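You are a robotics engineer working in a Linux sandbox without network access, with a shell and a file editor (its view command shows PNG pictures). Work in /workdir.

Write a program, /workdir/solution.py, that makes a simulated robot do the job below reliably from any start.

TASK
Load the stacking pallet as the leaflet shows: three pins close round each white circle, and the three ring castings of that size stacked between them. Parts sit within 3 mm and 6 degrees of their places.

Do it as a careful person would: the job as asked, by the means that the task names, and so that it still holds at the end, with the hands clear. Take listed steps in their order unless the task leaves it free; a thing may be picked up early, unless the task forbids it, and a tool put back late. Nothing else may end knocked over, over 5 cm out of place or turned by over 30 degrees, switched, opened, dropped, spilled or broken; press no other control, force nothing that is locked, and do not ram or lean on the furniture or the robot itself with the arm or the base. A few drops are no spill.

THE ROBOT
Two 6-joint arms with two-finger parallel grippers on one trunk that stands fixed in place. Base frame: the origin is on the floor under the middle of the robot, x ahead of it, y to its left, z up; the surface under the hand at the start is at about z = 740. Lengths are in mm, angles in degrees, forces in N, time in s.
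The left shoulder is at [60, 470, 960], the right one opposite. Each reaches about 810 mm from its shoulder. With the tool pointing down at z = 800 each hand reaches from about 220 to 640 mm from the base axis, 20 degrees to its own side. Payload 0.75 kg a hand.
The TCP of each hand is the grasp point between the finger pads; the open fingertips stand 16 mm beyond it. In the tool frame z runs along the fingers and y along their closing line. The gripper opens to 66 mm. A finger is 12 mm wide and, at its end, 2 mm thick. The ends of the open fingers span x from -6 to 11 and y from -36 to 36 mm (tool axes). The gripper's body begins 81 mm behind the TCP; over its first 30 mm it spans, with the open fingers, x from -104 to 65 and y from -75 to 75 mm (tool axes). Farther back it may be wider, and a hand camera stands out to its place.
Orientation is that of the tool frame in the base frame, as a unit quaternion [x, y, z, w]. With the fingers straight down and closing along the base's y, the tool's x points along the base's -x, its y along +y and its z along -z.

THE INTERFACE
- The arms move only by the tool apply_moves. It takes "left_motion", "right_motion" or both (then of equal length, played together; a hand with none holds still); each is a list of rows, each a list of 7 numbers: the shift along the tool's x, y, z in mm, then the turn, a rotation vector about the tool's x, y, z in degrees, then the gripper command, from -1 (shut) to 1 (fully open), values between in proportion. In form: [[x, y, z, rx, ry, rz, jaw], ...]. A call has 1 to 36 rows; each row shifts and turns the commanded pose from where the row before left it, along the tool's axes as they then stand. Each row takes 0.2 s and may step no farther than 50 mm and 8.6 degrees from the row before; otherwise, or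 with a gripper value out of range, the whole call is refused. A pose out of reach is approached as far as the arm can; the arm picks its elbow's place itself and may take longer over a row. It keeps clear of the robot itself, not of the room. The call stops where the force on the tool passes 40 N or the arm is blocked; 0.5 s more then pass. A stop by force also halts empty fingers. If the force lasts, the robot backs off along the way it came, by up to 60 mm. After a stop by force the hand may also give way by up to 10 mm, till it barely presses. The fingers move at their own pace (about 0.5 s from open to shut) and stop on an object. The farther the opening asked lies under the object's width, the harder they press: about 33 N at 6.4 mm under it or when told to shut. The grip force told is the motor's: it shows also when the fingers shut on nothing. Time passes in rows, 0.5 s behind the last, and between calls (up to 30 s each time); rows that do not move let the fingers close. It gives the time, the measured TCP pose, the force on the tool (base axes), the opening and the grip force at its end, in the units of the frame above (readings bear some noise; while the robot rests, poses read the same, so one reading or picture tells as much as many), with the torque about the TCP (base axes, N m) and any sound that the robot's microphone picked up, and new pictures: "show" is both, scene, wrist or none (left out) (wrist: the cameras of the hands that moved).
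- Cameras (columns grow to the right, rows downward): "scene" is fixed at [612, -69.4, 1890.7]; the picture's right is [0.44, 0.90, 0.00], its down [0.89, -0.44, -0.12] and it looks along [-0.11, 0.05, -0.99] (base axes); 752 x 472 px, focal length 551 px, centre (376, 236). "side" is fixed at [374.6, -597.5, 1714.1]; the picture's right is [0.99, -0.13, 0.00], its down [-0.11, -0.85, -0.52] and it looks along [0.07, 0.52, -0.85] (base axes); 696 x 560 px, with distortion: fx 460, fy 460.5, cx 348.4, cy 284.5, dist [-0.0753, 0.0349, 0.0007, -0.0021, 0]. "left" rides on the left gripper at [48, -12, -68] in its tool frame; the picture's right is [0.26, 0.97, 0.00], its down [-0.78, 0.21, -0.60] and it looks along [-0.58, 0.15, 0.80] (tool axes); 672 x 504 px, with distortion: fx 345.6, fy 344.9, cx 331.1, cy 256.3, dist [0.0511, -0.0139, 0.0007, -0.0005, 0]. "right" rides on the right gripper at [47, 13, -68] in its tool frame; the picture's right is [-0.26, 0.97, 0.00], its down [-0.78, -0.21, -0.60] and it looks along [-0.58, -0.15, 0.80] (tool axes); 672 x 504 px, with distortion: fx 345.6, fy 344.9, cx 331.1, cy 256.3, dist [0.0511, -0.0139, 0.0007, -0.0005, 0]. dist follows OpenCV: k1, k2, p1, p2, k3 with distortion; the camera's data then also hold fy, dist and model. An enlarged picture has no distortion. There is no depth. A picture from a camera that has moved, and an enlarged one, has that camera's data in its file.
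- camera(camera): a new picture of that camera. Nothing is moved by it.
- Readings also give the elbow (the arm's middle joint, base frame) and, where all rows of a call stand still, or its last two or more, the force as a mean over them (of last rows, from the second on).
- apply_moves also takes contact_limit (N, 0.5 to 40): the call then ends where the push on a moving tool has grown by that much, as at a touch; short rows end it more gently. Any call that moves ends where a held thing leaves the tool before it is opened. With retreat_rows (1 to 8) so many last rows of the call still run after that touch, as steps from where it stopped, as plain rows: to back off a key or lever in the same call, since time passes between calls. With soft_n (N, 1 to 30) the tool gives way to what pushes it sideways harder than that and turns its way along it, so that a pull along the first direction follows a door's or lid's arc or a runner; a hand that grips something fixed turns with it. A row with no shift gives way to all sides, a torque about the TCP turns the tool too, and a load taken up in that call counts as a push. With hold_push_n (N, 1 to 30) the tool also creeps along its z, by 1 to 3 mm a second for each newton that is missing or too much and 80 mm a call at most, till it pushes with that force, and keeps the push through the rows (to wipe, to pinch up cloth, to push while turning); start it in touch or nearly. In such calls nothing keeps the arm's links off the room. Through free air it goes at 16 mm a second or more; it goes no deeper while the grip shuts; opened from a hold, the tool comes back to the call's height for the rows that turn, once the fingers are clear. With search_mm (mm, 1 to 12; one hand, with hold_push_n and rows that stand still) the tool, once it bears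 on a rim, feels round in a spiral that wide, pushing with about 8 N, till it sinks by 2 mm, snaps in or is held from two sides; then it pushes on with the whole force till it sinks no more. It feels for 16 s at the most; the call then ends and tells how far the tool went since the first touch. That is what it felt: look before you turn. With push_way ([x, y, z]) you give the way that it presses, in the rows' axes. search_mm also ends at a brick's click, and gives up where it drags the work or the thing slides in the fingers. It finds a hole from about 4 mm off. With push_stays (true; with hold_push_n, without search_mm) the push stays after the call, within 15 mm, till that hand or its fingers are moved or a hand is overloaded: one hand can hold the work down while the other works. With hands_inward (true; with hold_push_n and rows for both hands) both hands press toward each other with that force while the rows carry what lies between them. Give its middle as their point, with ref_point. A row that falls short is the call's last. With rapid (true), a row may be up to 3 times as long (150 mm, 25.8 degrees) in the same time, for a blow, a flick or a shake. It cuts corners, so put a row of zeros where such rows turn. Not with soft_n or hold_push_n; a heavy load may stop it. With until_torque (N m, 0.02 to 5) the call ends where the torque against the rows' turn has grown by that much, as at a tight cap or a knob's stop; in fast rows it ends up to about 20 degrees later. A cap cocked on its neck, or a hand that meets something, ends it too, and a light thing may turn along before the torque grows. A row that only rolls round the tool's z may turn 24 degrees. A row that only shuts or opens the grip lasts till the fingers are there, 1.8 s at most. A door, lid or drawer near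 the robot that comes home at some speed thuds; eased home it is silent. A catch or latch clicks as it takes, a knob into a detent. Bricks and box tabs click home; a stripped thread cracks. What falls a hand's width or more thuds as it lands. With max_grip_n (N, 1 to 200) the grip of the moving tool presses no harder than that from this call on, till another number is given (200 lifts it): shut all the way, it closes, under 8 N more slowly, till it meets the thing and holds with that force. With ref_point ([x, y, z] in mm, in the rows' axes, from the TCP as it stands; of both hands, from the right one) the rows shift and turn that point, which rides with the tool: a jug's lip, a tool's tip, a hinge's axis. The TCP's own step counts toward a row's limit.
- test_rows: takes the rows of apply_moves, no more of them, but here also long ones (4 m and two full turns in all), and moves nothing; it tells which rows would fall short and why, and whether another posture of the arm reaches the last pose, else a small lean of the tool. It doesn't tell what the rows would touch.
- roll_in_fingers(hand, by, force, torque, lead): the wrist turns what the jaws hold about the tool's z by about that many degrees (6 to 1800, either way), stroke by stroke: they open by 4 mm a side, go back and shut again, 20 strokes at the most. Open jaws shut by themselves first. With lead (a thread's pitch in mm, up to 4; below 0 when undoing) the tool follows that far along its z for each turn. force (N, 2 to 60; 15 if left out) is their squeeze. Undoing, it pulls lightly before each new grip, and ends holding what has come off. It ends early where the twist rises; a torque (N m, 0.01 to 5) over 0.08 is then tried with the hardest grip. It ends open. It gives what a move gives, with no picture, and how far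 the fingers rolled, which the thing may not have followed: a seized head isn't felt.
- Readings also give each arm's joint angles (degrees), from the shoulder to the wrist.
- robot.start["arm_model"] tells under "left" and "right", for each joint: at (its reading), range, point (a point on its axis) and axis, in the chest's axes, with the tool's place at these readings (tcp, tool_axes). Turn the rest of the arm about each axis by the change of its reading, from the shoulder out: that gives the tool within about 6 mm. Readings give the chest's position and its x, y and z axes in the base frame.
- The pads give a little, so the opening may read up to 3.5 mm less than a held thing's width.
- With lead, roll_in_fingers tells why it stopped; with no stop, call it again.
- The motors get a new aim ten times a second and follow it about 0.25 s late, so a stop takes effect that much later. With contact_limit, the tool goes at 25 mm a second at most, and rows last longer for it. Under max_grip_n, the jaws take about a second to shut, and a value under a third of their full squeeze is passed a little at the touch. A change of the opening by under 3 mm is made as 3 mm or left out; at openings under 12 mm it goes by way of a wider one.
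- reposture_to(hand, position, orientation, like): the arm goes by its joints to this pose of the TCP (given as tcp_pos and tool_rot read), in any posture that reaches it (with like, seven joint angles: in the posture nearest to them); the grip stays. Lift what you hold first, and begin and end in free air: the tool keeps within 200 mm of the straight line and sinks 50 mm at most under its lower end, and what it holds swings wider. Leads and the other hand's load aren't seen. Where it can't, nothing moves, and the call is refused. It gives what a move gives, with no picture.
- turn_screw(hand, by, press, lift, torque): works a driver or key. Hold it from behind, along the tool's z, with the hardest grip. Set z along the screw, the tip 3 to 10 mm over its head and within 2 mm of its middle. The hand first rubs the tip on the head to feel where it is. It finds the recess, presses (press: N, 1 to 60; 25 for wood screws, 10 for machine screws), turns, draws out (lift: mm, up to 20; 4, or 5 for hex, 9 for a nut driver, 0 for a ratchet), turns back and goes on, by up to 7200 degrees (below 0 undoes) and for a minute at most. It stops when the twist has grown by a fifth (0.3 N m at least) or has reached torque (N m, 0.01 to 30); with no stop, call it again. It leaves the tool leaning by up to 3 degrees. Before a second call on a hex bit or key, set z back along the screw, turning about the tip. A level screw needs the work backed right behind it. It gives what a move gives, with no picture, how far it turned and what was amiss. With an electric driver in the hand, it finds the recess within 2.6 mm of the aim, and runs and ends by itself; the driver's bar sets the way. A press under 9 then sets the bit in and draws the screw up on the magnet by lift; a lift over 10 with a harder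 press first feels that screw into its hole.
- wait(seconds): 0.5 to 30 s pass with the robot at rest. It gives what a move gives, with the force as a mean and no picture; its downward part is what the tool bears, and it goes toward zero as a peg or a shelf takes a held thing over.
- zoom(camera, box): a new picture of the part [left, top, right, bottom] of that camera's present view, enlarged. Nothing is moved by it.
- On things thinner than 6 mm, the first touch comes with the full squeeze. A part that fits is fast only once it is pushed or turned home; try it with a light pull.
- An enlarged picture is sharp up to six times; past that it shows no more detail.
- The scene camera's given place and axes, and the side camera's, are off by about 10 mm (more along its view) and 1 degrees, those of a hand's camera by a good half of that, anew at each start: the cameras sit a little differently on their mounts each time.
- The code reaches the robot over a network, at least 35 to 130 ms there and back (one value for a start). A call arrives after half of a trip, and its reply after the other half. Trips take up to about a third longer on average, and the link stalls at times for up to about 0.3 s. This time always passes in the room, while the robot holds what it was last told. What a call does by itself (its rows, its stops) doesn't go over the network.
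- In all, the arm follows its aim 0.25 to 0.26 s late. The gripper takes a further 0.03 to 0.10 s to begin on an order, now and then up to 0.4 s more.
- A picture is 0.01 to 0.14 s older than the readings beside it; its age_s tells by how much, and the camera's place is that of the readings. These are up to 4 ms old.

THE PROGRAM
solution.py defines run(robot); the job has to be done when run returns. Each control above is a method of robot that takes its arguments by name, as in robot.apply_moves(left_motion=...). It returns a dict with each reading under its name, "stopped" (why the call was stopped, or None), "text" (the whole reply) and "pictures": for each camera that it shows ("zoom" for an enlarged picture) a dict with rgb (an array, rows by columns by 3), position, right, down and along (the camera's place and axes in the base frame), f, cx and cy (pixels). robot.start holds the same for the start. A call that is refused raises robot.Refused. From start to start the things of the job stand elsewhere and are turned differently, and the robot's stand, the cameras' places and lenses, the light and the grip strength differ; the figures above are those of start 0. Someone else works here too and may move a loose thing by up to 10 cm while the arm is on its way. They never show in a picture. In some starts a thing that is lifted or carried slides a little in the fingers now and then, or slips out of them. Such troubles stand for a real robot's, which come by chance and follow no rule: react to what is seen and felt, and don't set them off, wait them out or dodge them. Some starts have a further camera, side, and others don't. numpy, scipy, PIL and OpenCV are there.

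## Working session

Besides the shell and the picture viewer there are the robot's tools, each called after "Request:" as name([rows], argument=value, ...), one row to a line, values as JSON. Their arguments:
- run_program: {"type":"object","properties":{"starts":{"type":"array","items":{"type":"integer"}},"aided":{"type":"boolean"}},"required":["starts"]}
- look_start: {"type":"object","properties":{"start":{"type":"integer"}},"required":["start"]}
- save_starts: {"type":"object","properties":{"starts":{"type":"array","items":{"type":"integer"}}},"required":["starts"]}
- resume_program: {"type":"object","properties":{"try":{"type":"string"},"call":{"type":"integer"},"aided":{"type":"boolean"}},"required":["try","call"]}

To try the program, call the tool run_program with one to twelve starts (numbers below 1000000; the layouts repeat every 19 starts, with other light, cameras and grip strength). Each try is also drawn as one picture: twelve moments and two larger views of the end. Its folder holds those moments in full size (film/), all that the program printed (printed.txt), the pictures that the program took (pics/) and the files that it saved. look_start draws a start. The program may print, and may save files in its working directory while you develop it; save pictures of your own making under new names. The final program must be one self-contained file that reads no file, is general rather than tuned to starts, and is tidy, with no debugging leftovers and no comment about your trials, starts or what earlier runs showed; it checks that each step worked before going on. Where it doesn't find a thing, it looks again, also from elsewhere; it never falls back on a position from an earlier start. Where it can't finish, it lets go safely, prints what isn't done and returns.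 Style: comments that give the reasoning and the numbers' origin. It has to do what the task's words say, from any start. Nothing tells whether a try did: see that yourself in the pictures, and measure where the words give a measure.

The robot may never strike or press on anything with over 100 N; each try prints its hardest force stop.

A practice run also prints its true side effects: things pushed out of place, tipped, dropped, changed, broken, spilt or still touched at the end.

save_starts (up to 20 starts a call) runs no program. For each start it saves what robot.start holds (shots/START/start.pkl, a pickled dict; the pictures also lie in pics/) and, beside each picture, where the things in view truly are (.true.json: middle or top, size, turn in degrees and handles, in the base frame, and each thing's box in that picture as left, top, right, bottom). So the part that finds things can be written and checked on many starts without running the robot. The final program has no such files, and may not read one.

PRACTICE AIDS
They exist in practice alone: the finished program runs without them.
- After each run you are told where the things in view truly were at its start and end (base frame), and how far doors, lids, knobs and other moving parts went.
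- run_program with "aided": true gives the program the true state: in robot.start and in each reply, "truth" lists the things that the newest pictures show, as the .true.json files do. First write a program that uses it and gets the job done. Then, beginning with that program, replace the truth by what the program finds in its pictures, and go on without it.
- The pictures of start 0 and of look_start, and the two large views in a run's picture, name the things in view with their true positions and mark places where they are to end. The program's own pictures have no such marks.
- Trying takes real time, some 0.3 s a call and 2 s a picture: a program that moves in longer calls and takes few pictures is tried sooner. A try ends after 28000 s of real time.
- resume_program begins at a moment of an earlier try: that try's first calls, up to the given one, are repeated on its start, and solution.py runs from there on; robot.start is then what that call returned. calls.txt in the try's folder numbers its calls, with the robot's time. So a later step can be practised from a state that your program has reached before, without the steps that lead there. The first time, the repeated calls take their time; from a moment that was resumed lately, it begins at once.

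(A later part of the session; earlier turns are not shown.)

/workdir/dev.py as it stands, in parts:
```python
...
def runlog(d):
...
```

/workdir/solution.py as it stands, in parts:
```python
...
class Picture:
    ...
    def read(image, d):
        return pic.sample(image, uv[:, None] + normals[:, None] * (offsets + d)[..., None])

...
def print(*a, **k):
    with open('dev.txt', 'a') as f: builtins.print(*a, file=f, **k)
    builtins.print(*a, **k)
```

Request:
run_program(starts=[12,13,2,18,6,7,8,9,14,4,1,3])

```text
start 12: the program ran to its end; ended at 1084 s after 490 calls; force stops 0; side effects: none; picture: runs/024_start12/film.png
truly, at the start (base frame, mm): locating pin middle [322.0, -189.0, 781.0], turned -52.0 degrees; locating pin middle [349.0, -224.0, 781.0], turned -52.0 degrees; locating pin middle [376.0, -259.0, 781.0], turned -52.0 degrees; locating pin middle [356.0, -162.0, 781.0], turned -52.0 degrees; locating pin middle [383.0, -197.0, 781.0], turned -52.0 degrees; locating pin middle [410.0, -232.0, 781.0], turned -52.0 degrees; locating pin middle [391.0, -135.0, 781.0], turned -52.0 degrees; locating pin middle [418.0, -170.0, 781.0], turned -52.0 degrees; locating pin middle [445.0, -205.0, 781.0], turned -52.0 degrees; large ring casting middle [379.0, 192.0, 748.0], turned -81.0 degrees; large ring casting middle [579.0, 420.0, 748.0], turned 11.0 degrees; large ring casting middle [373.0, -394.0, 748.0], turned -8.0 degrees; medium ring casting middle [330.0, 325.0, 748.0], turned -116.0 degrees; medium ring casting middle [592.0, 244.0, 748.0], turned -165.0 degrees; medium ring casting middle [607.0, -391.0, 748.0], turned -38.0 degrees; small ring casting middle [762.0, 381.0, 748.0], turned -85.0 degrees
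truly, at the end (base frame, mm): locating pin middle [495.0, 68.0, 784.0], turned 12.0 degrees; locating pin middle [559.0, -115.0, 784.0], turned -125.0 degrees; locating pin middle [498.0, 32.0, 784.0], turned -95.0 degrees; locating pin middle [495.0, 156.0, 784.0], turned -54.0 degrees; locating pin middle [501.0, -82.0, 784.0], turned -101.0 degrees; locating pin middle [498.0, -44.0, 784.0], turned -104.0 degrees; locating pin middle [570.0, 112.0, 784.0], turned 30.0 degrees; locating pin middle [501.0, -148.0, 784.0], turned -79.0 degrees; locating pin middle [564.0, -6.0, 784.0], turned -134.0 degrees; large ring casting middle [519.0, 112.0, 788.0], turned -161.0 degrees; large ring casting middle [520.0, 112.0, 772.0], turned -48.0 degrees; large ring casting middle [520.0, 112.0, 804.0], turned 7.0 degrees; medium ring casting middle [520.0, -6.0, 804.0], turned -167.0 degrees; medium ring casting middle [520.0, -7.0, 788.0], turned -160.0 degrees; medium ring casting middle [521.0, -5.0, 772.0], turned 59.0 degrees; small ring casting middle [520.0, -114.0, 804.0], turned 124.0 degrees
END 18

start 13: the program ran to its end; ended at 1069 s after 493 calls; force stops 0; side effects: none; picture: runs/024_start13/film.png
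truly, at the start (base frame, mm): locating pin middle [337.0, -141.0, 781.0], turned -100.0 degrees; locating pin middle [329.0, -185.0, 781.0], turned -100.0 degrees; locating pin middle [321.0, -228.0, 781.0], turned -100.0 degrees; locating pin middle [380.0, -149.0, 781.0], turned -100.0 degrees; locating pin middle [372.0, -193.0, 781.0], turned -100.0 degrees; locating pin middle [364.0, -236.0, 781.0], turned -100.0 degrees; locating pin middle [423.0, -157.0, 781.0], turned -100.0 degrees; locating pin middle [415.0, -201.0, 781.0], turned -100.0 degrees; locating pin middle [407.0, -244.0, 781.0], turned -100.0 degrees; large ring casting middle [359.0, 229.0, 748.0], turned -73.0 degrees; large ring casting middle [578.0, 399.0, 748.0], turned -47.0 degrees; large ring casting middle [389.0, -411.0, 748.0], turned -26.0 degrees; medium ring casting middle [407.0, 367.0, 748.0], turned -59.0 degrees; medium ring casting middle [553.0, 216.0, 748.0], turned -80.0 degrees; medium ring casting middle [571.0, -414.0, 748.0], turned 8.0 degrees; small ring casting middle [742.0, 373.0, 748.0], turned -76.0 degrees
truly, at the end (base frame, mm): locating pin middle [570.0, 112.0, 784.0], turned -86.0 degrees; locating pin middle [501.0, -82.0, 784.0], turned -165.0 degrees; locating pin middle [501.0, -148.0, 784.0], turned -87.0 degrees; locating pin middle [495.0, 156.0, 784.0], turned -95.0 degrees; locating pin middle [558.0, -115.0, 784.0], turned -37.0 degrees; locating pin middle [498.0, -44.0, 784.0], turned -161.0 degrees; locating pin middle [495.0, 68.0, 784.0], turned -46.0 degrees; locating pin middle [498.0, 33.0, 784.0], turned -148.0 degrees; locating pin middle [564.0, -6.0, 784.0], turned -143.0 degrees; large ring casting middle [521.0, 113.0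, 788.0], turned -165.0 degrees; large ring casting middle [520.0, 112.0, 772.0], turned -119.0 degrees; large ring casting middle [520.0, 113.0, 804.0], turned -50.0 degrees; medium ring casting middle [520.0, -6.0, 804.0], turned -162.0 degrees; medium ring casting middle [520.0, -6.0, 788.0], turned -73.0 degrees; medium ring casting middle [520.0, -5.0, 772.0], turned 117.0 degrees; small ring casting middle [519.0, -115.0, 788.0], turned -58.0 degrees
END 18

start 2: the program ran to its end; ended at 1139 s after 521 calls; force stops 0; side effects: none; picture: runs/024_start2/film.png
truly, at the start (base frame, mm): locating pin middle [347.0, -207.0, 781.0], turned -94.0 degrees; locating pin middle [344.0, -251.0, 781.0], turned -94.0 degrees; locating pin middle [341.0, -295.0, 781.0], turned -94.0 degrees; locating pin middle [391.0, -210.0, 781.0], turned -94.0 degrees; locating pin middle [388.0, -254.0, 781.0], turned -94.0 degrees; locating pin middle [385.0, -298.0, 781.0], turned -94.0 degrees; locating pin middle [435.0, -213.0, 781.0], turned -94.0 degrees; locating pin middle [432.0, -257.0, 781.0], turned -94.0 degrees; locating pin middle [429.0, -301.0, 781.0], turned -94.0 degrees; large ring casting middle [350.0, 234.0, 748.0], turned -67.0 degrees; large ring casting middle [589.0, 408.0, 748.0], turned 7.0 degrees; large ring casting middle [356.0, -442.0, 748.0], turned -62.0 degrees; medium ring casting middle [352.0, 382.0, 748.0], turned -80.0 degrees; medium ring casting middle [489.0, 239.0, 748.0], turned -52.0 degrees; medium ring casting middle [617.0, -410.0, 748.0], turned 1.0 degrees; small ring casting middle [704.0, 394.0, 748.0], turned -64.0 degrees
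truly, at the end (base frame, mm): locating pin middle [558.0, -115.0, 784.0], turned -153.0 degrees; locating pin middle [498.0, -44.0, 784.0], turned -141.0 degrees; locating pin middle [501.0, -82.0, 784.0], turned -15.0 degrees; locating pin middle [570.0, 112.0, 784.0], turned -4.0 degrees; locating pin middle [498.0, 32.0, 784.0], turned -126.0 degrees; locating pin middle [501.0, -148.0, 784.0], turned -18.0 degrees; locating pin middle [495.0, 156.0, 784.0], turned 46.0 degrees; locating pin middle [495.0, 68.0, 784.0], turned -114.0 degrees; locating pin middle [564.0, -6.0, 784.0], turned -115.0 degrees; large ring casting middle [520.0, 112.0, 788.0], turned -163.0 degrees; large ring casting middle [521.0, 112.0, 772.0], turned -64.0 degrees; large ring casting middle [520.0, 113.0, 804.0], turned 106.0 degrees; medium ring casting middle [519.0, -6.0, 804.0], turned -178.0 degrees; medium ring casting middle [521.0, -6.0, 788.0], turned -30.0 degrees; medium ring casting middle [521.0, -6.0, 772.0], turned 87.0 degrees; small ring casting middle [520.0, -115.0, 788.0], turned -159.0 degrees
END 18

start 18: the program ran to its end; ended at 1186 s after 564 calls; force stops 0; side effects: none; picture: runs/024_start18/film.png
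truly, at the start (base frame, mm): locating pin middle [423.0, -233.0, 781.0], turned -75.0 degrees; locating pin middle [435.0, -276.0, 781.0], turned -75.0 degrees; locating pin middle [446.0, -318.0, 781.0], turned -75.0 degrees; locating pin middle [466.0, -222.0, 781.0], turned -75.0 degrees; locating pin middle [477.0, -264.0, 781.0], turned -75.0 degrees; locating pin middle [489.0, -307.0, 781.0], turned -75.0 degrees; locating pin middle [508.0, -210.0, 781.0], turned -75.0 degrees; locating pin middle [520.0, -253.0, 781.0], turned -75.0 degrees; locating pin middle [531.0, -295.0, 781.0], turned -75.0 degrees; large ring casting middle [399.0, 196.0, 748.0], turned 58.0 degrees; large ring casting middle [574.0, 417.0, 748.0], turned -66.0 degrees; large ring casting middle [427.0, -437.0, 748.0], turned -25.0 degrees; medium ring casting middle [451.0, 379.0, 748.0], turned 23.0 degrees; medium ring casting middle [533.0, 227.0, 748.0], turned -30.0 degrees; medium ring casting middle [593.0, -453.0, 748.0], turned 83.0 degrees; small ring casting middle [698.0, 397.0, 748.0], turned -111.0 degrees
truly, at the end (base frame, mm): locating pin middle [558.0, -115.0, 784.0], turned -21.0 degrees; locating pin middle [564.0, -6.0, 784.0], turned -110.0 degrees; locating pin middle [570.0, 112.0, 784.0], turned -100.0 degrees; locating pin middle [501.0, -148.0, 784.0], turned -77.0 degrees; locating pin middle [498.0, 33.0, 784.0], turned -116.0 degrees; locating pin middle [495.0, 156.0, 784.0], turned -54.0 degrees; locating pin middle [501.0, -81.0, 784.0], turned -33.0 degrees; locating pin middle [498.0, -44.0, 784.0], turned -105.0 degrees; locating pin middle [495.0, 69.0, 784.0], turned -96.0 degrees; large ring casting middle [519.0, 112.0, 788.0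], turned -12.0 degrees; large ring casting middle [520.0, 113.0, 772.0], turned -126.0 degrees; large ring casting middle [520.0, 112.0, 804.0], turned 15.0 degrees; medium ring casting middle [519.0, -6.0, 804.0], turned -85.0 degrees; medium ring casting middle [520.0, -5.0, 788.0], turned -11.0 degrees; medium ring casting middle [521.0, -5.0, 772.0], turned -169.0 degrees; small ring casting middle [521.0, -116.0, 788.0], turned -133.0 degrees
RETRY
RETRY
CUT right stopped in row 7 (right hand): the held thing left the tool; the commanded pose is now the measured one [] 0.0 [404.7 -21.6 784.3]
Setback: the small ring slipped out of the right hand
END 18

start 6: the program ran to its end; ended at 1208 s after 542 calls; force stops 0; side effects: none; picture: runs/024_start6/film.png
truly, at the start (base frame, mm): locating pin middle [357.0, -230.0, 781.0], turned -92.0 degrees; locating pin middle [356.0, -274.0, 781.0], turned -92.0 degrees; locating pin middle [355.0, -318.0, 781.0], turned -92.0 degrees; locating pin middle [401.0, -231.0, 781.0], turned -92.0 degrees; locating pin middle [400.0, -275.0, 781.0], turned -92.0 degrees; locating pin middle [399.0, -319.0, 781.0], turned -92.0 degrees; locating pin middle [445.0, -232.0, 781.0], turned -92.0 degrees; locating pin middle [444.0, -276.0, 781.0], turned -92.0 degrees; locating pin middle [443.0, -320.0, 781.0], turned -92.0 degrees; large ring casting middle [394.0, 152.0, 748.0], turned -64.0 degrees; large ring casting middle [576.0, 432.0, 748.0], turned -65.0 degrees; large ring casting middle [423.0, -435.0, 748.0], turned 77.0 degrees; medium ring casting middle [449.0, 295.0, 748.0], turned -78.0 degrees; medium ring casting middle [571.0, 300.0, 748.0], turned 155.0 degrees; medium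 ring casting middle [568.0, -412.0, 748.0], turned -23.0 degrees; small ring casting middle [730.0, 366.0, 748.0], turned -27.0 degrees
truly, at the end (base frame, mm): locating pin middle [571.0, 112.0, 784.0], turned -13.0 degrees; locating pin middle [565.0, -6.0, 784.0], turned -34.0 degrees; locating pin middle [558.0, -115.0, 784.0], turned -17.0 degrees; locating pin middle [495.0, 155.0, 784.0], turned -55.0 degrees; locating pin middle [498.0, 33.0, 784.0], turned -16.0 degrees; locating pin middle [501.0, -82.0, 784.0], turned -9.0 degrees; locating pin middle [495.0, 68.0, 784.0], turned -15.0 degrees; locating pin middle [498.0, -44.0, 784.0], turned -20.0 degrees; locating pin middle [501.0, -149.0, 784.0], turned -63.0 degrees; large ring casting middle [520.0, 112.0, 788.0], turned -122.0 degrees; large ring casting middle [520.0, 112.0, 772.0], turned -132.0 degrees; large ring casting middle [520.0, 112.0, 804.0], turned 170.0 degrees; medium ring casting middle [521.0, -6.0, 804.0], turned -176.0 degrees; medium ring casting middle [520.0, -5.0, 788.0], turned 65.0 degrees; medium ring casting middle [520.0, -7.0, 772.0], turned 82.0 degrees; small ring casting middle [517.0, -116.0, 788.0], turned 8.0 degrees
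END 18

start 7: the program ran to its end; ended at 1216 s after 552 calls; force stops 0; side effects: none; picture: runs/024_start7/film.png
truly, at the start (base frame, mm): locating pin middle [424.0, -244.0, 781.0], turned -123.0 degrees; locating pin middle [400.0, -281.0, 781.0], turned -123.0 degrees; locating pin middle [376.0, -318.0, 781.0], turned -123.0 degrees; locating pin middle [461.0, -268.0, 781.0], turned -123.0 degrees; locating pin middle [437.0, -305.0, 781.0], turned -123.0 degrees; locating pin middle [413.0, -342.0, 781.0], turned -123.0 degrees; locating pin middle [498.0, -291.0, 781.0], turned -123.0 degrees; locating pin middle [474.0, -328.0, 781.0], turned -123.0 degrees; locating pin middle [450.0, -366.0, 781.0], turned -123.0 degrees; large ring casting middle [410.0, 176.0, 748.0], turned -111.0 degrees; large ring casting middle [579.0, 355.0, 748.0], turned -46.0 degrees; large ring casting middle [449.0, -465.0, 748.0], turned 7.0 degrees; medium ring casting middle [455.0, 375.0, 748.0], turned -102.0 degrees; medium ring casting middle [555.0, 198.0, 748.0], turned -44.0 degrees; medium ring casting middle [597.0, -458.0, 748.0], turned -20.0 degrees; small ring casting middle [749.0, 341.0, 748.0], turned -112.0 degrees
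truly, at the end (base frame, mm): locating pin middle [498.0, -18.0, 784.0], turned -45.0 degrees; locating pin middle [501.0, -132.0, 784.0], turned -68.0 degrees; locating pin middle [501.0, -198.0, 784.0], turned -89.0 degrees; locating pin middle [564.0, -56.0, 784.0], turned -47.0 degrees; locating pin middle [558.0, -165.0, 784.0], turned -59.0 degrees; locating pin middle [498.0, -95.0, 784.0], turned -158.0 degrees; locating pin middle [495.0, 19.0, 784.0], turned -146.0 degrees; locating pin middle [495.0, 106.0, 784.0], turned -165.0 degrees; locating pin middle [571.0, 62.0, 784.0], turned -146.0 degrees; large ring casting middle [521.0, 64.0, 788.0], turned 166.0 degrees; large ring casting middle [519.0, 63.0, 772.0], turned -129.0 degrees; large ring casting middle [521.0, 63.0, 804.0], turned 137.0 degrees; medium ring casting middle [520.0, -56.0, 788.0], turned -146.0 degrees; medium ring casting middle [520.0, -56.0, 804.0], turned -3.0 degrees; medium ring casting middle [521.0, -56.0, 772.0], turned 73.0 degrees; small ring casting middle [520.0, -165.0, 804.0], turned -147.0 degrees
Setback: the block is not where it was
END 18

start 8: the program ran to its end; ended at 1263 s after 567 calls; force stops 1, the hardest at 40 N; side effects: none; picture: runs/024_start8/film.png
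truly, at the start (base frame, mm): locating pin middle [337.0, -213.0, 781.0], turned -63.0 degrees; locating pin middle [357.0, -253.0, 781.0], turned -63.0 degrees; locating pin middle [377.0, -292.0, 781.0], turned -63.0 degrees; locating pin middle [376.0, -193.0, 781.0], turned -63.0 degrees; locating pin middle [396.0, -232.0, 781.0], turned -63.0 degrees; locating pin middle [416.0, -272.0, 781.0], turned -63.0 degrees; locating pin middle [415.0, -173.0, 781.0], turned -63.0 degrees; locating pin middle [435.0, -212.0, 781.0], turned -63.0 degrees; locating pin middle [455.0, -251.0, 781.0], turned -63.0 degrees; large ring casting middle [352.0, 166.0, 748.0], turned -173.0 degrees; large ring casting middle [577.0, 427.0, 748.0], turned -44.0 degrees; large ring casting middle [438.0, -430.0, 748.0], turned 6.0 degrees; medium ring casting middle [330.0, 353.0, 748.0], turned -60.0 degrees; medium ring casting middle [501.0, 217.0, 748.0], turned -73.0 degrees; medium ring casting middle [662.0, -398.0, 748.0], turned -10.0 degrees; small ring casting middle [704.0, 414.0, 748.0], turned -64.0 degrees
truly, at the end (base frame, mm): locating pin middle [570.0, 112.0, 784.0], turned 96.0 degrees; locating pin middle [564.0, -6.0, 784.0], turned -10.0 degrees; locating pin middle [558.0, -115.0, 784.0], turned 8.0 degrees; locating pin middle [495.0, 156.0, 784.0], turned 2.0 degrees; locating pin middle [498.0, 33.0, 784.0], turned 0.0 degrees; locating pin middle [501.0, -82.0, 784.0], turned 7.0 degrees; locating pin middle [495.0, 68.0, 784.0], turned -2.0 degrees; locating pin middle [498.0, -45.0, 784.0], turned 9.0 degrees; locating pin middle [501.0, -148.0, 784.0], turned -47.0 degrees; large ring casting middle [521.0, 112.0, 788.0], turned -92.0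 degrees; large ring casting middle [520.0, 112.0, 772.0], turned -110.0 degrees; large ring casting middle [520.0, 114.0, 804.0], turned 103.0 degrees; medium ring casting middle [520.0, -5.0, 804.0], turned 174.0 degrees; medium ring casting middle [519.0, -5.0, 788.0], turned -49.0 degrees; medium ring casting middle [520.0, -6.0, 772.0], turned 15.0 degrees; small ring casting middle [520.0, -114.0, 788.0], turned -135.0 degrees
CUT left stopped in row 4 (left hand): the force on the tool passed its limit at 40 N (the readings are from after the stop); the commanded pose is now the measured one [] 12.4 [461.5   1.9 814.2]
Setback: the left arm was stopped on its way
unload pallet 10
CUT left stopped in row 4 (left hand): the held thing left the tool; the commanded pose is now the measured one [] 0.0 [460.3   4.8 862.7]
Setback: the pin slipped out of the left hand
GUESS pallet 12 -> ('pallet', array(12))
CUT right stopped in row 5 (right hand): the held thing left the tool; the commanded pose is now the measured one [] 0.0 [375.4  37.5 869.1]
Setback: the medium ring slipped out of the right hand
END 18

start 9: the program ran to its end; ended at 1140 s after 514 calls; force stops 0; side effects: none; picture: runs/024_start9/film.png
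truly, at the start (base frame, mm): locating pin middle [318.0, -164.0, 781.0], turned -67.0 degrees; locating pin middle [336.0, -204.0, 781.0], turned -67.0 degrees; locating pin middle [353.0, -245.0, 781.0], turned -67.0 degrees; locating pin middle [359.0, -147.0, 781.0], turned -67.0 degrees; locating pin middle [376.0, -187.0, 781.0], turned -67.0 degrees; locating pin middle [394.0, -227.0, 781.0], turned -67.0 degrees; locating pin middle [399.0, -129.0, 781.0], turned -67.0 degrees; locating pin middle [417.0, -170.0, 781.0], turned -67.0 degrees; locating pin middle [434.0, -210.0, 781.0], turned -67.0 degrees; large ring casting middle [408.0, 264.0, 748.0], turned -116.0 degrees; large ring casting middle [575.0, 414.0, 748.0], turned -17.0 degrees; large ring casting middle [384.0, -369.0, 748.0], turned 12.0 degrees; medium ring casting middle [347.0, 390.0, 748.0], turned -100.0 degrees; medium ring casting middle [535.0, 245.0, 748.0], turned -20.0 degrees; medium ring casting middle [646.0, -385.0, 748.0], turned -123.0 degrees; small ring casting middle [714.0, 420.0, 748.0], turned -74.0 degrees
truly, at the end (base frame, mm): locating pin middle [570.0, 112.0, 784.0], turned -6.0 degrees; locating pin middle [564.0, -6.0, 784.0], turned -14.0 degrees; locating pin middle [558.0, -115.0, 784.0], turned -1.0 degrees; locating pin middle [495.0, 156.0, 784.0], turned -111.0 degrees; locating pin middle [498.0, 33.0, 784.0], turned -12.0 degrees; locating pin middle [501.0, -82.0, 784.0], turned 1.0 degrees; locating pin middle [495.0, 69.0, 784.0], turned -26.0 degrees; locating pin middle [498.0, -44.0, 784.0], turned -11.0 degrees; locating pin middle [500.0, -149.0, 784.0], turned -68.0 degrees; large ring casting middle [521.0, 112.0, 788.0],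 turned -52.0 degrees; large ring casting middle [520.0, 112.0, 772.0], turned -4.0 degrees; large ring casting middle [521.0, 112.0, 804.0], turned 75.0 degrees; medium ring casting middle [521.0, -5.0, 804.0], turned -48.0 degrees; medium ring casting middle [520.0, -6.0, 788.0], turned 15.0 degrees; medium ring casting middle [520.0, -6.0, 772.0], turned -42.0 degrees; small ring casting middle [521.0, -114.0, 804.0], turned 136.0 degrees
Setback: the large ring is not where it was
RETRY
RETRY
NOT SEEN IN PLACE
END 18

start 14: the program ran to its end; ended at 1240 s after 557 calls; force stops 0; side effects: none; picture: runs/024_start14/film.png
truly, at the start (base frame, mm): locating pin middle [390.0, -203.0, 781.0], turned -107.0 degrees; locating pin middle [377.0, -245.0, 781.0], turned -107.0 degrees; locating pin middle [365.0, -287.0, 781.0], turned -107.0 degrees; locating pin middle [432.0, -215.0, 781.0], turned -107.0 degrees; locating pin middle [419.0, -257.0, 781.0], turned -107.0 degrees; locating pin middle [407.0, -300.0, 781.0], turned -107.0 degrees; locating pin middle [474.0, -228.0, 781.0], turned -107.0 degrees; locating pin middle [462.0, -270.0, 781.0], turned -107.0 degrees; locating pin middle [449.0, -312.0, 781.0], turned -107.0 degrees; large ring casting middle [337.0, 224.0, 748.0], turned -71.0 degrees; large ring casting middle [574.0, 407.0, 748.0], turned -60.0 degrees; large ring casting middle [474.0, -405.0, 748.0], turned -11.0 degrees; medium ring casting middle [362.0, 360.0, 748.0], turned -94.0 degrees; medium ring casting middle [464.0, 300.0, 748.0], turned -89.0 degrees; medium ring casting middle [651.0, -413.0, 748.0], turned -25.0 degrees; small ring casting middle [709.0, 377.0, 748.0], turned -115.0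 degrees
truly, at the end (base frame, mm): locating pin middle [501.0, -82.0, 784.0], turned -154.0 degrees; locating pin middle [501.0, -148.0, 784.0], turned -150.0 degrees; locating pin middle [558.0, -115.0, 784.0], turned -164.0 degrees; locating pin middle [565.0, -6.0, 784.0], turned -54.0 degrees; locating pin middle [498.0, 33.0, 784.0], turned -141.0 degrees; locating pin middle [498.0, -44.0, 784.0], turned -167.0 degrees; locating pin middle [495.0, 68.0, 784.0], turned -153.0 degrees; locating pin middle [495.0, 155.0, 784.0], turned -112.0 degrees; locating pin middle [570.0, 112.0, 784.0], turned -152.0 degrees; large ring casting middle [520.0, 112.0, 788.0], turned -164.0 degrees; large ring casting middle [521.0, 112.0, 772.0], turned -136.0 degrees; large ring casting middle [520.0, 112.0, 804.0], turned 112.0 degrees; medium ring casting middle [521.0, -5.0, 804.0], turned 150.0 degrees; medium ring casting middle [519.0, -5.0, 788.0], turned 168.0 degrees; medium ring casting middle [520.0, -7.0, 772.0], turned 68.0 degrees; small ring casting middle [520.0, -116.0, 804.0], turned -124.0 degrees
CUT left stopped in row 7 (left hand): the held thing left the tool; the commanded pose is now the measured one [] 0.0 [394.2 337.  793.3]
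Setback: the medium ring slipped out of the left hand
Setback: the small ring is not where it was
END 18

start 4: the program ran to its end; ended at 1247 s after 571 calls; force stops 0; side effects: none; picture: runs/024_start4/film.png
truly, at the start (base frame, mm): locating pin middle [422.0, -195.0, 781.0], turned -108.0 degrees; locating pin middle [409.0, -237.0, 781.0], turned -108.0 degrees; locating pin middle [395.0, -279.0, 781.0], turned -108.0 degrees; locating pin middle [464.0, -208.0, 781.0], turned -108.0 degrees; locating pin middle [451.0, -250.0, 781.0], turned -108.0 degrees; locating pin middle [437.0, -292.0, 781.0], turned -108.0 degrees; locating pin middle [506.0, -222.0, 781.0], turned -108.0 degrees; locating pin middle [493.0, -264.0, 781.0], turned -108.0 degrees; locating pin middle [479.0, -306.0, 781.0], turned -108.0 degrees; large ring casting middle [330.0, 204.0, 748.0], turned 51.0 degrees; large ring casting middle [577.0, 429.0, 748.0], turned -56.0 degrees; large ring casting middle [448.0, -424.0, 748.0], turned -3.0 degrees; medium ring casting middle [350.0, 369.0, 748.0], turned -119.0 degrees; medium ring casting middle [501.0, 295.0, 748.0], turned -60.0 degrees; medium ring casting middle [671.0, -428.0, 748.0], turned -149.0 degrees; small ring casting middle [724.0, 399.0, 748.0], turned -116.0 degrees
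truly, at the end (base frame, mm): locating pin middle [501.0, -82.0, 784.0], turned -149.0 degrees; locating pin middle [501.0, -148.0, 784.0], turned -130.0 degrees; locating pin middle [498.0, -44.0, 784.0], turned -161.0 degrees; locating pin middle [565.0, -6.0, 784.0], turned -57.0 degrees; locating pin middle [559.0, -115.0, 784.0], turned -58.0 degrees; locating pin middle [498.0, 33.0, 784.0], turned -153.0 degrees; locating pin middle [495.0, 69.0, 784.0], turned -153.0 degrees; locating pin middle [495.0, 155.0, 784.0], turned -113.0 degrees; locating pin middle [570.0, 112.0, 784.0], turned -150.0 degrees; large ring casting middle [520.0, 111.0, 788.0], turned -22.0 degrees; large ring casting middle [521.0, 112.0, 772.0], turned -136.0 degrees; large ring casting middle [521.0, 112.0, 804.0], turned 62.0 degrees; medium ring casting middle [518.0, -5.0, 804.0], turned 121.0 degrees; medium ring casting middle [521.0, -6.0, 772.0], turned -156.0 degrees; medium ring casting middle [520.0, -4.0, 788.0], turned -130.0 degrees; small ring casting middle [521.0, -114.0, 804.0], turned -126.0 degrees
RETRY
RETRY
END 18

start 1: the program ran to its end; ended at 1411 s after 674 calls; force stops 1, the hardest at 40 N; side effects: none; picture: runs/024_start1/film.png
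truly, at the start (base frame, mm): locating pin middle [452.0, -223.0, 781.0], turned -82.0 degrees; locating pin middle [459.0, -267.0, 781.0], turned -82.0 degrees; locating pin middle [465.0, -310.0, 781.0], turned -82.0 degrees; locating pin middle [496.0, -217.0, 781.0], turned -82.0 degrees; locating pin middle [502.0, -261.0, 781.0], turned -82.0 degrees; locating pin middle [508.0, -304.0, 781.0], turned -82.0 degrees; locating pin middle [540.0, -211.0, 781.0], turned -82.0 degrees; locating pin middle [546.0, -254.0, 781.0], turned -82.0 degrees; locating pin middle [552.0, -298.0, 781.0], turned -82.0 degrees; large ring casting middle [436.0, 231.0, 748.0], turned -90.0 degrees; large ring casting middle [580.0, 385.0, 748.0], turned -50.0 degrees; large ring casting middle [464.0, -443.0, 748.0], turned -102.0 degrees; medium ring casting middle [329.0, 381.0, 748.0], turned -76.0 degrees; medium ring casting middle [546.0, 243.0, 748.0], turned -38.0 degrees; medium ring casting middle [650.0, -405.0, 748.0], turned -37.0 degrees; small ring casting middle [751.0, 392.0, 748.0], turned -85.0 degrees
truly, at the end (base frame, mm): locating pin middle [570.0, 112.0, 784.0], turned 0.0 degrees; locating pin middle [564.0, -6.0, 784.0], turned -16.0 degrees; locating pin middle [559.0, -115.0, 784.0], turned -9.0 degrees; locating pin middle [495.0, 155.0, 784.0], turned -45.0 degrees; locating pin middle [498.0, 33.0, 784.0], turned -2.0 degrees; locating pin middle [501.0, -148.0, 784.0], turned -69.0 degrees; locating pin middle [495.0, 68.0, 784.0], turned -45.0 degrees; locating pin middle [498.0, -44.0, 784.0], turned -20.0 degrees; locating pin middle [501.0, -82.0, 784.0], turned -34.0 degrees; large ring casting middle [521.0, 111.0, 788.0], turned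 -39.0 degrees; large ring casting middle [519.0, 112.0, 772.0], turned -109.0 degrees; large ring casting middle [520.0, 112.0, 804.0], turned -27.0 degrees; medium ring casting middle [520.0, -4.0, 804.0], turned -137.0 degrees; medium ring casting middle [521.0, -6.0, 788.0], turned -22.0 degrees; medium ring casting middle [519.0, -7.0, 772.0], turned 51.0 degrees; small ring casting middle [521.0, -115.0, 788.0], turned 149.0 degrees
RETRY
RETRY
Setback: the right hand has no room or reach for the pin
unload pallet 12
RETRY
CUT left stopped in row 1 (left hand): the force on the tool passed its limit at 40 N (the readings are from after the stop); the commanded pose is now the measured one [] 13.0 [358.5 376.9 758.2]
END 18

start 3: the program ran to its end; ended at 1275 s after 582 calls; force stops 0; side effects: none; picture: runs/024_start3/film.png
truly, at the start (base frame, mm): locating pin middle [302.0, -293.0, 781.0], turned -65.0 degrees; locating pin middle [320.0, -333.0, 781.0], turned -65.0 degrees; locating pin middle [338.0, -373.0, 781.0], turned -65.0 degrees; locating pin middle [342.0, -275.0, 781.0], turned -65.0 degrees; locating pin middle [360.0, -315.0, 781.0], turned -65.0 degrees; locating pin middle [378.0, -355.0, 781.0], turned -65.0 degrees; locating pin middle [382.0, -257.0, 781.0], turned -65.0 degrees; locating pin middle [400.0, -297.0, 781.0], turned -65.0 degrees; locating pin middle [418.0, -337.0, 781.0], turned -65.0 degrees; large ring casting middle [413.0, 155.0, 748.0], turned -82.0 degrees; large ring casting middle [580.0, 285.0, 748.0], turned -50.0 degrees; large ring casting middle [443.0, -524.0, 748.0], turned 16.0 degrees; medium ring casting middle [406.0, 274.0, 748.0], turned -99.0 degrees; medium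 ring casting middle [594.0, 138.0, 748.0], turned 98.0 degrees; medium ring casting middle [593.0, -533.0, 748.0], turned -22.0 degrees; small ring casting middle [730.0, 266.0, 748.0], turned -72.0 degrees
truly, at the end (base frame, mm): locating pin middle [558.0, -215.0, 784.0], turned 0.0 degrees; locating pin middle [501.0, -248.0, 784.0], turned -62.0 degrees; locating pin middle [564.0, -106.0, 784.0], turned 21.0 degrees; locating pin middle [495.0, 56.0, 784.0], turned 30.0 degrees; locating pin middle [501.0, -182.0, 784.0], turned 8.0 degrees; locating pin middle [498.0, -67.0, 784.0], turned 36.0 degrees; locating pin middle [570.0, 12.0, 784.0], turned 21.0 degrees; locating pin middle [498.0, -145.0, 784.0], turned -38.0 degrees; locating pin middle [495.0, -32.0, 784.0], turned 36.0 degrees; large ring casting middle [520.0, 12.0, 788.0], turned -4.0 degrees; large ring casting middle [519.0, 12.0, 772.0], turned -38.0 degrees; large ring casting middle [519.0, 12.0, 804.0], turned 159.0 degrees; medium ring casting middle [520.0, -105.0, 788.0], turned -103.0 degrees; medium ring casting middle [522.0, -109.0, 804.0], turned -24.0 degrees; medium ring casting middle [520.0, -106.0, 772.0], turned 74.0 degrees; small ring casting middle [520.0, -216.0, 788.0], turned 158.0 degrees
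Setback: the large ring is not where it was
CUT right stopped in row 5 (right hand): the held thing left the tool; the commanded pose is now the measured one [] 0.0 [ 601.5 -500.3  864.1]
Setback: the medium ring slipped out of the right hand
CUT right stopped in row 6 (right hand): the held thing left the tool; the commanded pose is now the measured one [] 0.0 [ 642.7 -342.5  864.3]
Setback: the small ring slipped out of the right hand
CUT right stopped in row 7 (right hand): the held thing left the tool; the commanded pose is now the measured one [] 0.0 [341.8 -70.4 782.9]
Setback: the small ring slipped out of the right hand
END 18
```

```bash
cd /workdir && echo "== 6"; grep -A75 "plan small ring (2, 1).*stack" runs/024_start6/dev.txt | grep -vE "^  (held|ring|pallet)" | cut -c1-130; echo "== 3";  grep -A24 "plan medium ring (1, 2).*stack" runs/024_start3/dev.txt | cut -c1-130; echo "== 9"; grep -B32 -A3 "NOT SEEN" runs/024_start9/dev.txt | cut -c1-130
```

```text
== 6
plan small ring (2, 1) cost 0.4 right tilt 12 depth 10 free [380.   0. 756.] -> stack [2 1]
  grip at [ 1.4 -0.6  0.6]
  lifted 12.5 12.5 23.6
  over [ 0.  -0.4  5.4]
  cones [ -0.9  -0.3 -11.9]
  down [-0.5  0.3 -1.7] 0.0
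  let go [-0.4 -0.4 -1.7]
  placed 39 0.41 [-2.5  2.5] [-1.1  0.2 -2.3]
plan small ring (2, 2) cost 6.5 left tilt 45 depth 9 free [712.7 247.9 756. ] -> free [330. -50. 756.]
  grip at [0.8 2.8 1.6]
  lifted 59.3 59.3 24.2
  touch 6 [ 0.5 -3.1  0.8]
plan small ring (2, 2) cost 0.1 right tilt 12 depth 10 free [330. -50. 756.] -> stack [2 2]
  grip at [-1.4  0.   0.3]
  lifted 12.9 12.9 23.4
  over [-0.8 -0.2  4.5]
  cones [ 0.7  0.3 -9.8]
  down [ 1.4 -0.3 -1.7] 0.0
  centre [ 1.6 -0.3 -1.7]
  centre [ 0.8 -0.  -1.4]
  let go [ 0.2  0.7 -1.4]
  placed 84 0.9 [-0.1  0.1] [-0.2 -0.  -1.3]
END 18
== 3
plan medium ring (1, 2) cost 0.1 right tilt 18 depth 9 free [330.  25. 756.] -> stack [1 2]
  ring 97 0.93 [ 0.1 -0.1] [-1.2 -6.8 -0.2]
  ring 77 1.0 [ 0. -0.] [-0.   0.1  0. ]
  grip at [ 1.1 -0.9 -0. ]
  lifted 13.2 13.2 33.7
  held 75 0.96 [ 0.2 -0.3] [ 2.8 -0.4  0.2] 
  held 65 0.83 [0.1 0.1] [-0.   0.  -0.1] 
  pallet False 96 0.88 [-0.1  0.  -0.1] [-0.2  0.7 -0.2]
  held 61 0.78 [-0.1 -0.1] [-0.1 -0.   0.1] 
  pallet True 67 0.76 [-0.1 -0.  -0. ] [ 0.2  0.4 -0.2]
  over [-0.7 -0.9  4.1]
  cones [ 4.1  0.3 -6.2]
  down [3.4 2.4 1.2] 0.0
  centre [3.  2.2 1.1]
  centre [-0.1  1.5  1. ]
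  centre [-0.3  1.3  1.1]
  centre [-0.5  0.4  0.9]
  let go [-0.6  0.   0.9]
  pallet False 78 0.77 [-0.  0. -0.] [ 0.1 -0.1 -0.1]
  placed 69 0.88 [0.  0.3] [ 0.9 -2.6  0.8]
plan small ring (2, 0) cost 1.5 right tilt 12 depth 10 free [ 652.3 -357.3  756. ] -> stack [2 0]
  ring 110 0.98 [0.2 0. ] [ 0.7  1.9 -0. ]
  ring 94 0.97 [-0.  0.] [0.1 0.  0. ]
  grip at [0.9 0.8 0.1]
  lifted 12.4 12.4 33.0
== 9
  ring 114 0.98 [ 0.1 -0.2] [ 0.   0.2 -0.1]
  ring 73 1.0 [-0.  0.] [-0. -0.  0.]
  grip at [ 0.5  0.7 -0.3]
  lifted 13.5 13.4 28.2
  held 55 0.89 [-0.5 -0.4] [3.  1.1 0.1] 
  held 58 0.97 [-0.1 -0.2] [ 0.  -0.1 -0. ] 
  touch 6 [-1.3 -1.1 -0.4]
plan small ring (2, 1) cost 0.5 right tilt 12 depth 10 free [330. -50. 756.] -> stack [2 1]
  ring 103 0.94 [ 0.  -0.2] [-0.5 -0.6 -0.1]
  ring 89 0.96 [ 0.  -0.1] [0. 0. 0.]
  grip at [-0.2 -0.  -0.1]
  lifted 12.4 12.4 27.7
  held 73 0.99 [0.  0.4] [ 0.1  0.5 -0.1] 
  held 56 0.75 [-0.1 -0.2] [-0. -0. -0.] 
  pallet False 53 0.74 [ 0.2  0.1 -0.1] [-0.3 -0.7  0.7]
  held 50 0.68 [-0.1  0.1] [-0.   0.1  0. ] 
  pallet False 37 0.82 [ 0.1 -0.1  0. ] [-0.5  0.8  0. ]
  over [1.1 0.  6.5]
  cones [ -1.7   0.3 -14.9]
  down [-1.8 -1.  -0.9] 0.0
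  centre [-0.4 -1.7 -0.7]
  centre [ 0.4 -1.7 -0.6]
  centre [ 0.5 -1.6 -0.6]
  centre [ 0.4 -1.2 -0.5]
  centre [-0.5  0.  -0.7]
  let go [-0.1 -0.5 -0.7]
  pallet True 54 0.68 [ 0. -0. -0.] [0.3 0.  0.2]
  placed 36 0.42 [-2.1  3.1] [ 0.1  1.3 -3. ]
  pallet True 136 0.83 [-0.  -0.3  0. ] [ 0.1 -0.1  0.3]
  placed 70 0.92 [ 0.6 -0.1] [-2.8 -1.1 -1.7]
  pallet True 157 0.75 [-0.3  0.2 -0.1] [0.4 0.2 0.5]
  placed 81 0.86 [ 0.4 -0. ] [-2.8 -1.1 -1.8]
NOT SEEN IN PLACE
plan small ring (2, 2) cost 2.5 left tilt 36 depth 9 free [712.  416.5 756. ] -> free [330.  50. 756.]
  ring 115 0.98 [ 0. -0.] [-0.5  0.7 -0. ]
  ring 76 1.0 [-0.1 -0. ] [ 0.1 -0.1 -0. ]
```

```bash
cd /workdir && echo "== 8"; grep -B22 -A32 "passed its limit" runs/024_start8/dev.txt | cut -c1-150; echo "== 1"; grep -B6 -A8 "passed its limit" runs/024_start1/dev.txt | cut -c1-150;  grep -B30 -A22 "no room or reach" runs/024_start1/dev.txt | cut -c1-150
```

```text
== 8
  block 49 1.0 [-1.5] [0.5 1.1]
  block 60 1.0 [-0.] [0. 0.]
  pin 54 0.77 [-0.3  0.4] [ 1.2 -0.2 -1.7]
  grip at [ 0.2 -0.2 -0.2]
  lifted 12.8 12.8 30.7
  held 68 0.8 [ 0.5 -0.2] [ 0.7 -0.4 -0.4] 
  held 72 0.85 [-0.1  0.1] [ 0.4 -0.  -0.3] 
  pallet True 293 0.78 [ 0.1 -0.1  0.1] [0.9 0.  1.4]
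  held 74 0.86 [0.  0.1] [ 0.1 -0.1 -0.1] 
  pallet True 218 0.83 [-0.1 -0.   0. ] [ 0.4 -0.2  0.3]
  feel [ 0.9  0.1 -8.1]
  push [  1.1   0.4 -13.8]
  home [  2.3   0.6 -17. ]
  pallet True 319 0.85 [-0. -0. -0.] [ 0.1 -0.  -0.1]
  pin 55 0.79 [-0.3 -0.2] [ 0.5  0.9 -1.6]
plan pin 0 cost 0.2 left tilt 27 depth 26 pallet 12 -> pallet 0
  pallet True 427 0.87 [ 0.1 -0.3  0.3] [-0.  -0.1 -0. ]
  pallet True 282 0.85 [ 0.1  0.2 -0.1] [-0.  -0.2  0.1]
  pin 59 0.84 [-0.2  0.1] [ 0.4  0.  -1.1]
  grip at [ 0.3 -0.4 -0.1]
  lifted 12.8 12.8 31.1
  held 39 0.48 [-0.1 -9.1] [-3.7  0.2 -1.5] SLID
CUT left stopped in row 4 (left hand): the force on the tool passed its limit at 40 N (the readings are from after the stop); the commanded pose is no
Setback: the left arm was stopped on its way
unload pallet 10
CUT left stopped in row 4 (left hand): the held thing left the tool; the commanded pose is now the measured one [] 0.0 [460.3   4.8 862.7]
Setback: the pin slipped out of the left hand
  survey 0.82 [(0, 436.0, -432.0), (0, 575.0, 426.0), (0, 350.0, 163.0), (1, 327.0, 351.0), (2, 578.0, -235.0), (2, 675.0, 210.0), (2, 703.0, 412.0), 
  camera side 666 0.8
  lying [613.4 145.8 747. ] 27 0.3
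  lying [486.   23.5 771. ] 39 0.46
  pallet True 535 0.8 [-0.  -0.   0.1] [-0.3  0.  -0.1]
  standing? 66 0.94 [465.8  -8.9 817. ]
  lying [615.5 150.5 747. ] 21 0.25
  lying [483.7 -29.7 771. ] 21 0.23
  lying [ 616.6 -155.5  747. ] 36 0.43
  pallet True 397 0.71 [ 0.   0.1 -0.1] [-0.3 -0.2 -0.3]
  pin 63 0.9 [-0.3 -0.3] [ 0.1  0.5 -1.8]
GUESS pallet 12 -> ('pallet', array(12))
plan pin 0 cost 0.3 left tilt 30 depth 26 pallet 12 -> pallet 0
  pallet True 390 0.83 [0.1 0.1 0. ] [ 0.2 -0.2  0. ]
  pallet True 271 0.89 [ 0. -0.  0.] [-0.   0.1  0. ]
  pin 52 0.74 [ 0. -0.] [ 0.1 -0.7 -1.1]
  grip at [-0.1 -0.9 -0.6]
  lifted 12.9 12.8 31.2
  held 59 0.7 [ 0.5 -0.3] [ 0.5 -0.  -0.3] 
  held 63 0.76 [-0.4  0. ] [ 0.5  0.1 -1.2] 
  pallet True 113 0.85 [-0.   0.  -0.2] [-0.  -0.4  0.1]
  held 64 0.76 [-0.1  0. ] [ 0.3  0.2 -0.2] 
  pallet False 56 0.67 [-0.2 -0.1 -0. ] [ 0.4 -0.3 -1.9]
  feel [ 0.4 -0.2 -5.9]
  push [  0.2  -0.6 -12.9]
  home [  0.8  -0.4 -15.6]
  pallet False 45 0.85 [-0.  -0.1  0.1] [-0.4 -0.  -0.5]
  pin 50 0.81 [0.2 0.4] [-0.2 -0.8  0.3]
== 1
  pallet False 104 0.83 [-0.1 -0.   0. ] [-0.1 -0.2  0.1]
  placed 69 0.95 [-0.1 -0.1] [ 0.8 -0.9 -0.4]
plan medium ring (1, 2) cost 3.2 left tilt 12 depth 10 free [330.  384.8 756. ] -> free [330.  50. 756.]
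  ring 106 0.95 [ 0.1 -0.1] [-1.1 -0.3 -0.1]
  ring 90 0.97 [-0. -0.] [0. 0. 0.]
  grip at [ 1.9 -1.3 -0.3]
CUT left stopped in row 1 (left hand): the force on the tool passed its limit at 40 N (the readings are from after the stop); the commanded pose is no
  lifted 13.0 13.0 33.7
  held 73 1.0 [-0.1  0. ] [ 2.3 -0.1 -0.4] 
  held 73 1.0 [-0.   0.1] [-0.  0. -0.] 
  touch 6 [-0.1 -0.2 -1. ]
  touch 10 [ 0.7 -1.7 -1. ]
plan medium ring (1, 2) cost 0.4 right tilt 33 depth 9 free [330.  50. 756.] -> stack [1 2]
  ring 117 1.0 [ 0.  -0.2] [ 2.3 -2.6 -0.2]
  ring 94 0.95 [-0.  0.] [-0.1  0.   0.1]
  feel [ 0.3 -0.4 -1.7]
  feel [ 0.8 -0.5 -2.5]
  feel [-0.3 -0.3 -2. ]
  feel [ 0.2  0.4 -1.9]
  feel [-0.4 -0.1 -2.2]
  feel [-0.7 -0.1 -1.9]
  feel [-0.  -0.3 -2.6]
  feel [ 0.1 -0.4 -2.5]
RETRY
  held 46 0.92 [-0.  -0.3] [ 0.2 -0.  -0. ] 
  pallet True 184 0.87 [-0.  0. -0.] [-0.   0.1  0. ]
  held 44 0.88 [-0.1 -0.2] [-0.   0.   0.1] 
  pallet True 179 0.86 [-0.  0. -0.] [ 0.1 -0.1 -0.1]
  feel [ 2.7 -1.4 -2.2]
  feel [ 1.5 -0.8 -3.7]
  push [ 5.5 -0.6 -2. ]
  feel [-2.1 -0.9 -3.4]
  push [ 4.2  0.4 -0.8]
  feel [-6.7 -0.5 -2.6]
  feel [-3.7 -0.3 -1.5]
  feel [ 0.3 -0.2 -1.1]
  feel [ 0.4  0.4 -1.1]
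  feel [ 1.2  0.2 -1. ]
  feel [-0.9 -0.7 -1.3]
  feel [-0.9 -0.4 -1.3]
  feel [ 0.3 -0.7 -1.3]
  feel [ 0.5 -0.1 -1.3]
RETRY
  held 45 0.9 [  0.1 -10.2] [-4.6  0.2 -0.2] SLID
  pallet True 196 0.86 [-0.  -0.1  0. ] [-0.1 -0.  -0.1]
Setback: the right hand has no room or reach for the pin
unload pallet 12
  held 48 0.96 [-0.1  0. ] [ 0.4 -0.1 -0.6] 
  pallet True 513 0.88 [ 0.  -0.1  0.1] [-0.   0.2  0.1]
  held 47 0.94 [ 0.  -0.3] [-0.1 -0.1 -0.4] 
  pallet True 282 0.87 [-0.  -0.1  0.1] [ 0.2 -0.2 -0.1]
  feel [ 0.8 -0.5 -2.6]
  feel [ 0.8 -0.4 -2.8]
  feel [ 0.8 -0.4 -2.8]
  feel [ 0.8 -0.5 -2.7]
  feel [ 0.9 -0.5 -2.9]
  feel [-0.7 -0.5 -3.1]
  feel [-1.2 -0.3 -2.9]
  feel [-1.4 -0.3 -2.7]
  feel [-1.5 -0.4 -2.6]
  feel [-0.1 -0.3 -3.2]
  feel [ 0.2 -0.4 -3.3]
  push [ -0.5  -0.7 -10.1]
  home [ -0.1  -0.5 -16.9]
  pallet True 362 0.89 [ 0. -0. -0.] [ 0.  -0.   0.2]
  pin 53 0.76 [-0. -0.] [ 0.7 -0.  -1.9]
  survey 0.77 [(0, 437.0, 234.0), (1, 547.0, 247.0), (1, 330.0, 385.0), (2, 739.0, 300.0), (2, 636.0, -220.0), (2, 752.0, 395.0), (0, 580.0, 388.0), (
plan pin 2 cost 0.2 left tilt 27 depth 26 pallet 12 -> pallet 2
```

```bash
cd /workdir && grep -h TRUE runs/021_start*/printed.txt | head -3; python3 - <<'EOF'
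from dev import *
import solution as S, re
L=runlog('runs/024_start8')
for i,l in enumerate(L):
    if l['tag']=='held' and abs(l['read'][0,3]-461)<15 and abs(l['read'][1,3]-2)<20: print(i,l['arm'],l['read'][:3,3],l['tool'][:3,3], L[i-1]['tag'], L[i-1]['read'][:3,3])
v=[]
for f in sorted(glob.glob('runs/024_start*/dev.txt'))+sorted(glob.glob('runs/022_start*/printed.txt')):
    t=open(f).read()
    for m in re.finditer(r'plan (\w+) ring \((\d), (\d)\) cost \S+ (\w+) tilt (\d+)[^\n]*stack[^\n]*\n(?:(?!plan)[^\n]*\n)*?  let go \[([^\]]*)\]\n[^\n]*\n  placed (\d+) (\S+) \[([^\]]*)\] \[([^\]]*)\]',t):
        v.append([int(m[2]),int(m[3]),int(m[5]),*map(float,m[6].split()),int(m[7]),float(m[8]),*map(float,m[10].split())])
v=np.array(v); print(len(v))
for s in range(3):
  for lv in range(3):
    w=v[(v[:,0]==s)&(v[:,1]==lv)]; r=np.hypot(w[:,8],w[:,9])
    print(s,lv,'letgo',np.hypot(w[:,3],w[:,4]).mean().round(2),'z',w[:,5].mean().round(1),'placed mean',w[:,8:].mean(0),'sd',w[:,8:].std(0),'r',np.sort(r)[-4:], 'share',np.sort(w[:,7])[:2])
EOF
```

```text
  TRUE [('locating pin', [341.0, 74.0, 776.0], 2)] [331.8  76.3 775.1]
  TRUE [('locating pin', [288.0, 124.0, 775.0], 0)] [280.4 125.3 777.1]
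  TRUE [('locating pin', [379.0, 45.0, 747.0], 88)] [381.7  53.  745.2]
10 right [465.7  -4.3 836.9] [465.7  -8.5 835.8] pallet [437.6 -39.9 903.8]
17 left [463.7  -0.6 808.8] [461.8  -2.6 807. ] pin [465.6  -6.9 844.3]
30 left [465.3  -3.8 830.2] [463.1  -5.7 827.8] pin [468.2  -4.1 843.6]
43 right [464.7  -3.9 836.9] [464.7  -8.3 835.4] pallet [436.2 -39.2 906.3]
50 left [465.6  -2.9 831.1] [463.7  -4.7 829.2] pin [466.1  -6.5 842.9]
81 right [457.2 -10.9 905.5] [457.5 -16.4 903.9] held [ 390.7 -227.6  830.6]
170 left [474.9  13.7 920.4] [472.7  10.6 917.5] held [473.6 215.7 785.5]
189
0 0 letgo 0.61 z 0.1 placed mean [-0.   0.  -0.6] sd [0.6 0.6 0.4] r [1.1 1.3 1.5 1.6] share [0.7 0.8]
0 1 letgo 0.61 z -0.4 placed mean [ 0.  -0.1 -0.5] sd [0.5 0.7 0.2] r [1.  1.1 1.1 2.3] share [0.7 0.7]
0 2 letgo 0.57 z -0.2 placed mean [-0.   0.2 -0.4] sd [0.4 0.6 0.2] r [0.9 1.  1.1 1.6] share [0.7 0.8]
1 0 letgo 0.78 z 8.0 placed mean [ 0.3 -0.3 -0.4] sd [0.6 0.9 0.3] r [1.7 1.7 1.8 2.1] share [0.8 0.8]
1 1 letgo 0.72 z -0.3 placed mean [-0.1 -0.2 -0.7] sd [0.6 0.8 0.3] r [1.1 1.2 2.  2.7] share [0.8 0.8]
1 2 letgo 0.66 z 0.0 placed mean [ 0.2 -0.1 -0.4] sd [0.8 0.7 0.5] r [1.3 1.7 1.9 2.8] share [0.9 0.9]
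2 0 letgo 0.61 z 2.2 placed mean [-0.1 -0.6 -0.8] sd [0.7 0.5 0.4] r [1.4 1.4 1.5 1.6] share [0.7 0.7]
2 1 letgo 0.67 z -0.2 placed mean [-0.4 -0.5 -0.9] sd [0.7 0.6 0.7] r [1.3 1.8 1.9 2. ] share [0.4 0.4]
2 2 letgo 0.79 z -0.3 placed mean [-0.2 -0.  -0.3] sd [0.6 0.8 0.8] r [1.3 1.6 1.8 1.9] share [0.8 0.8]
```

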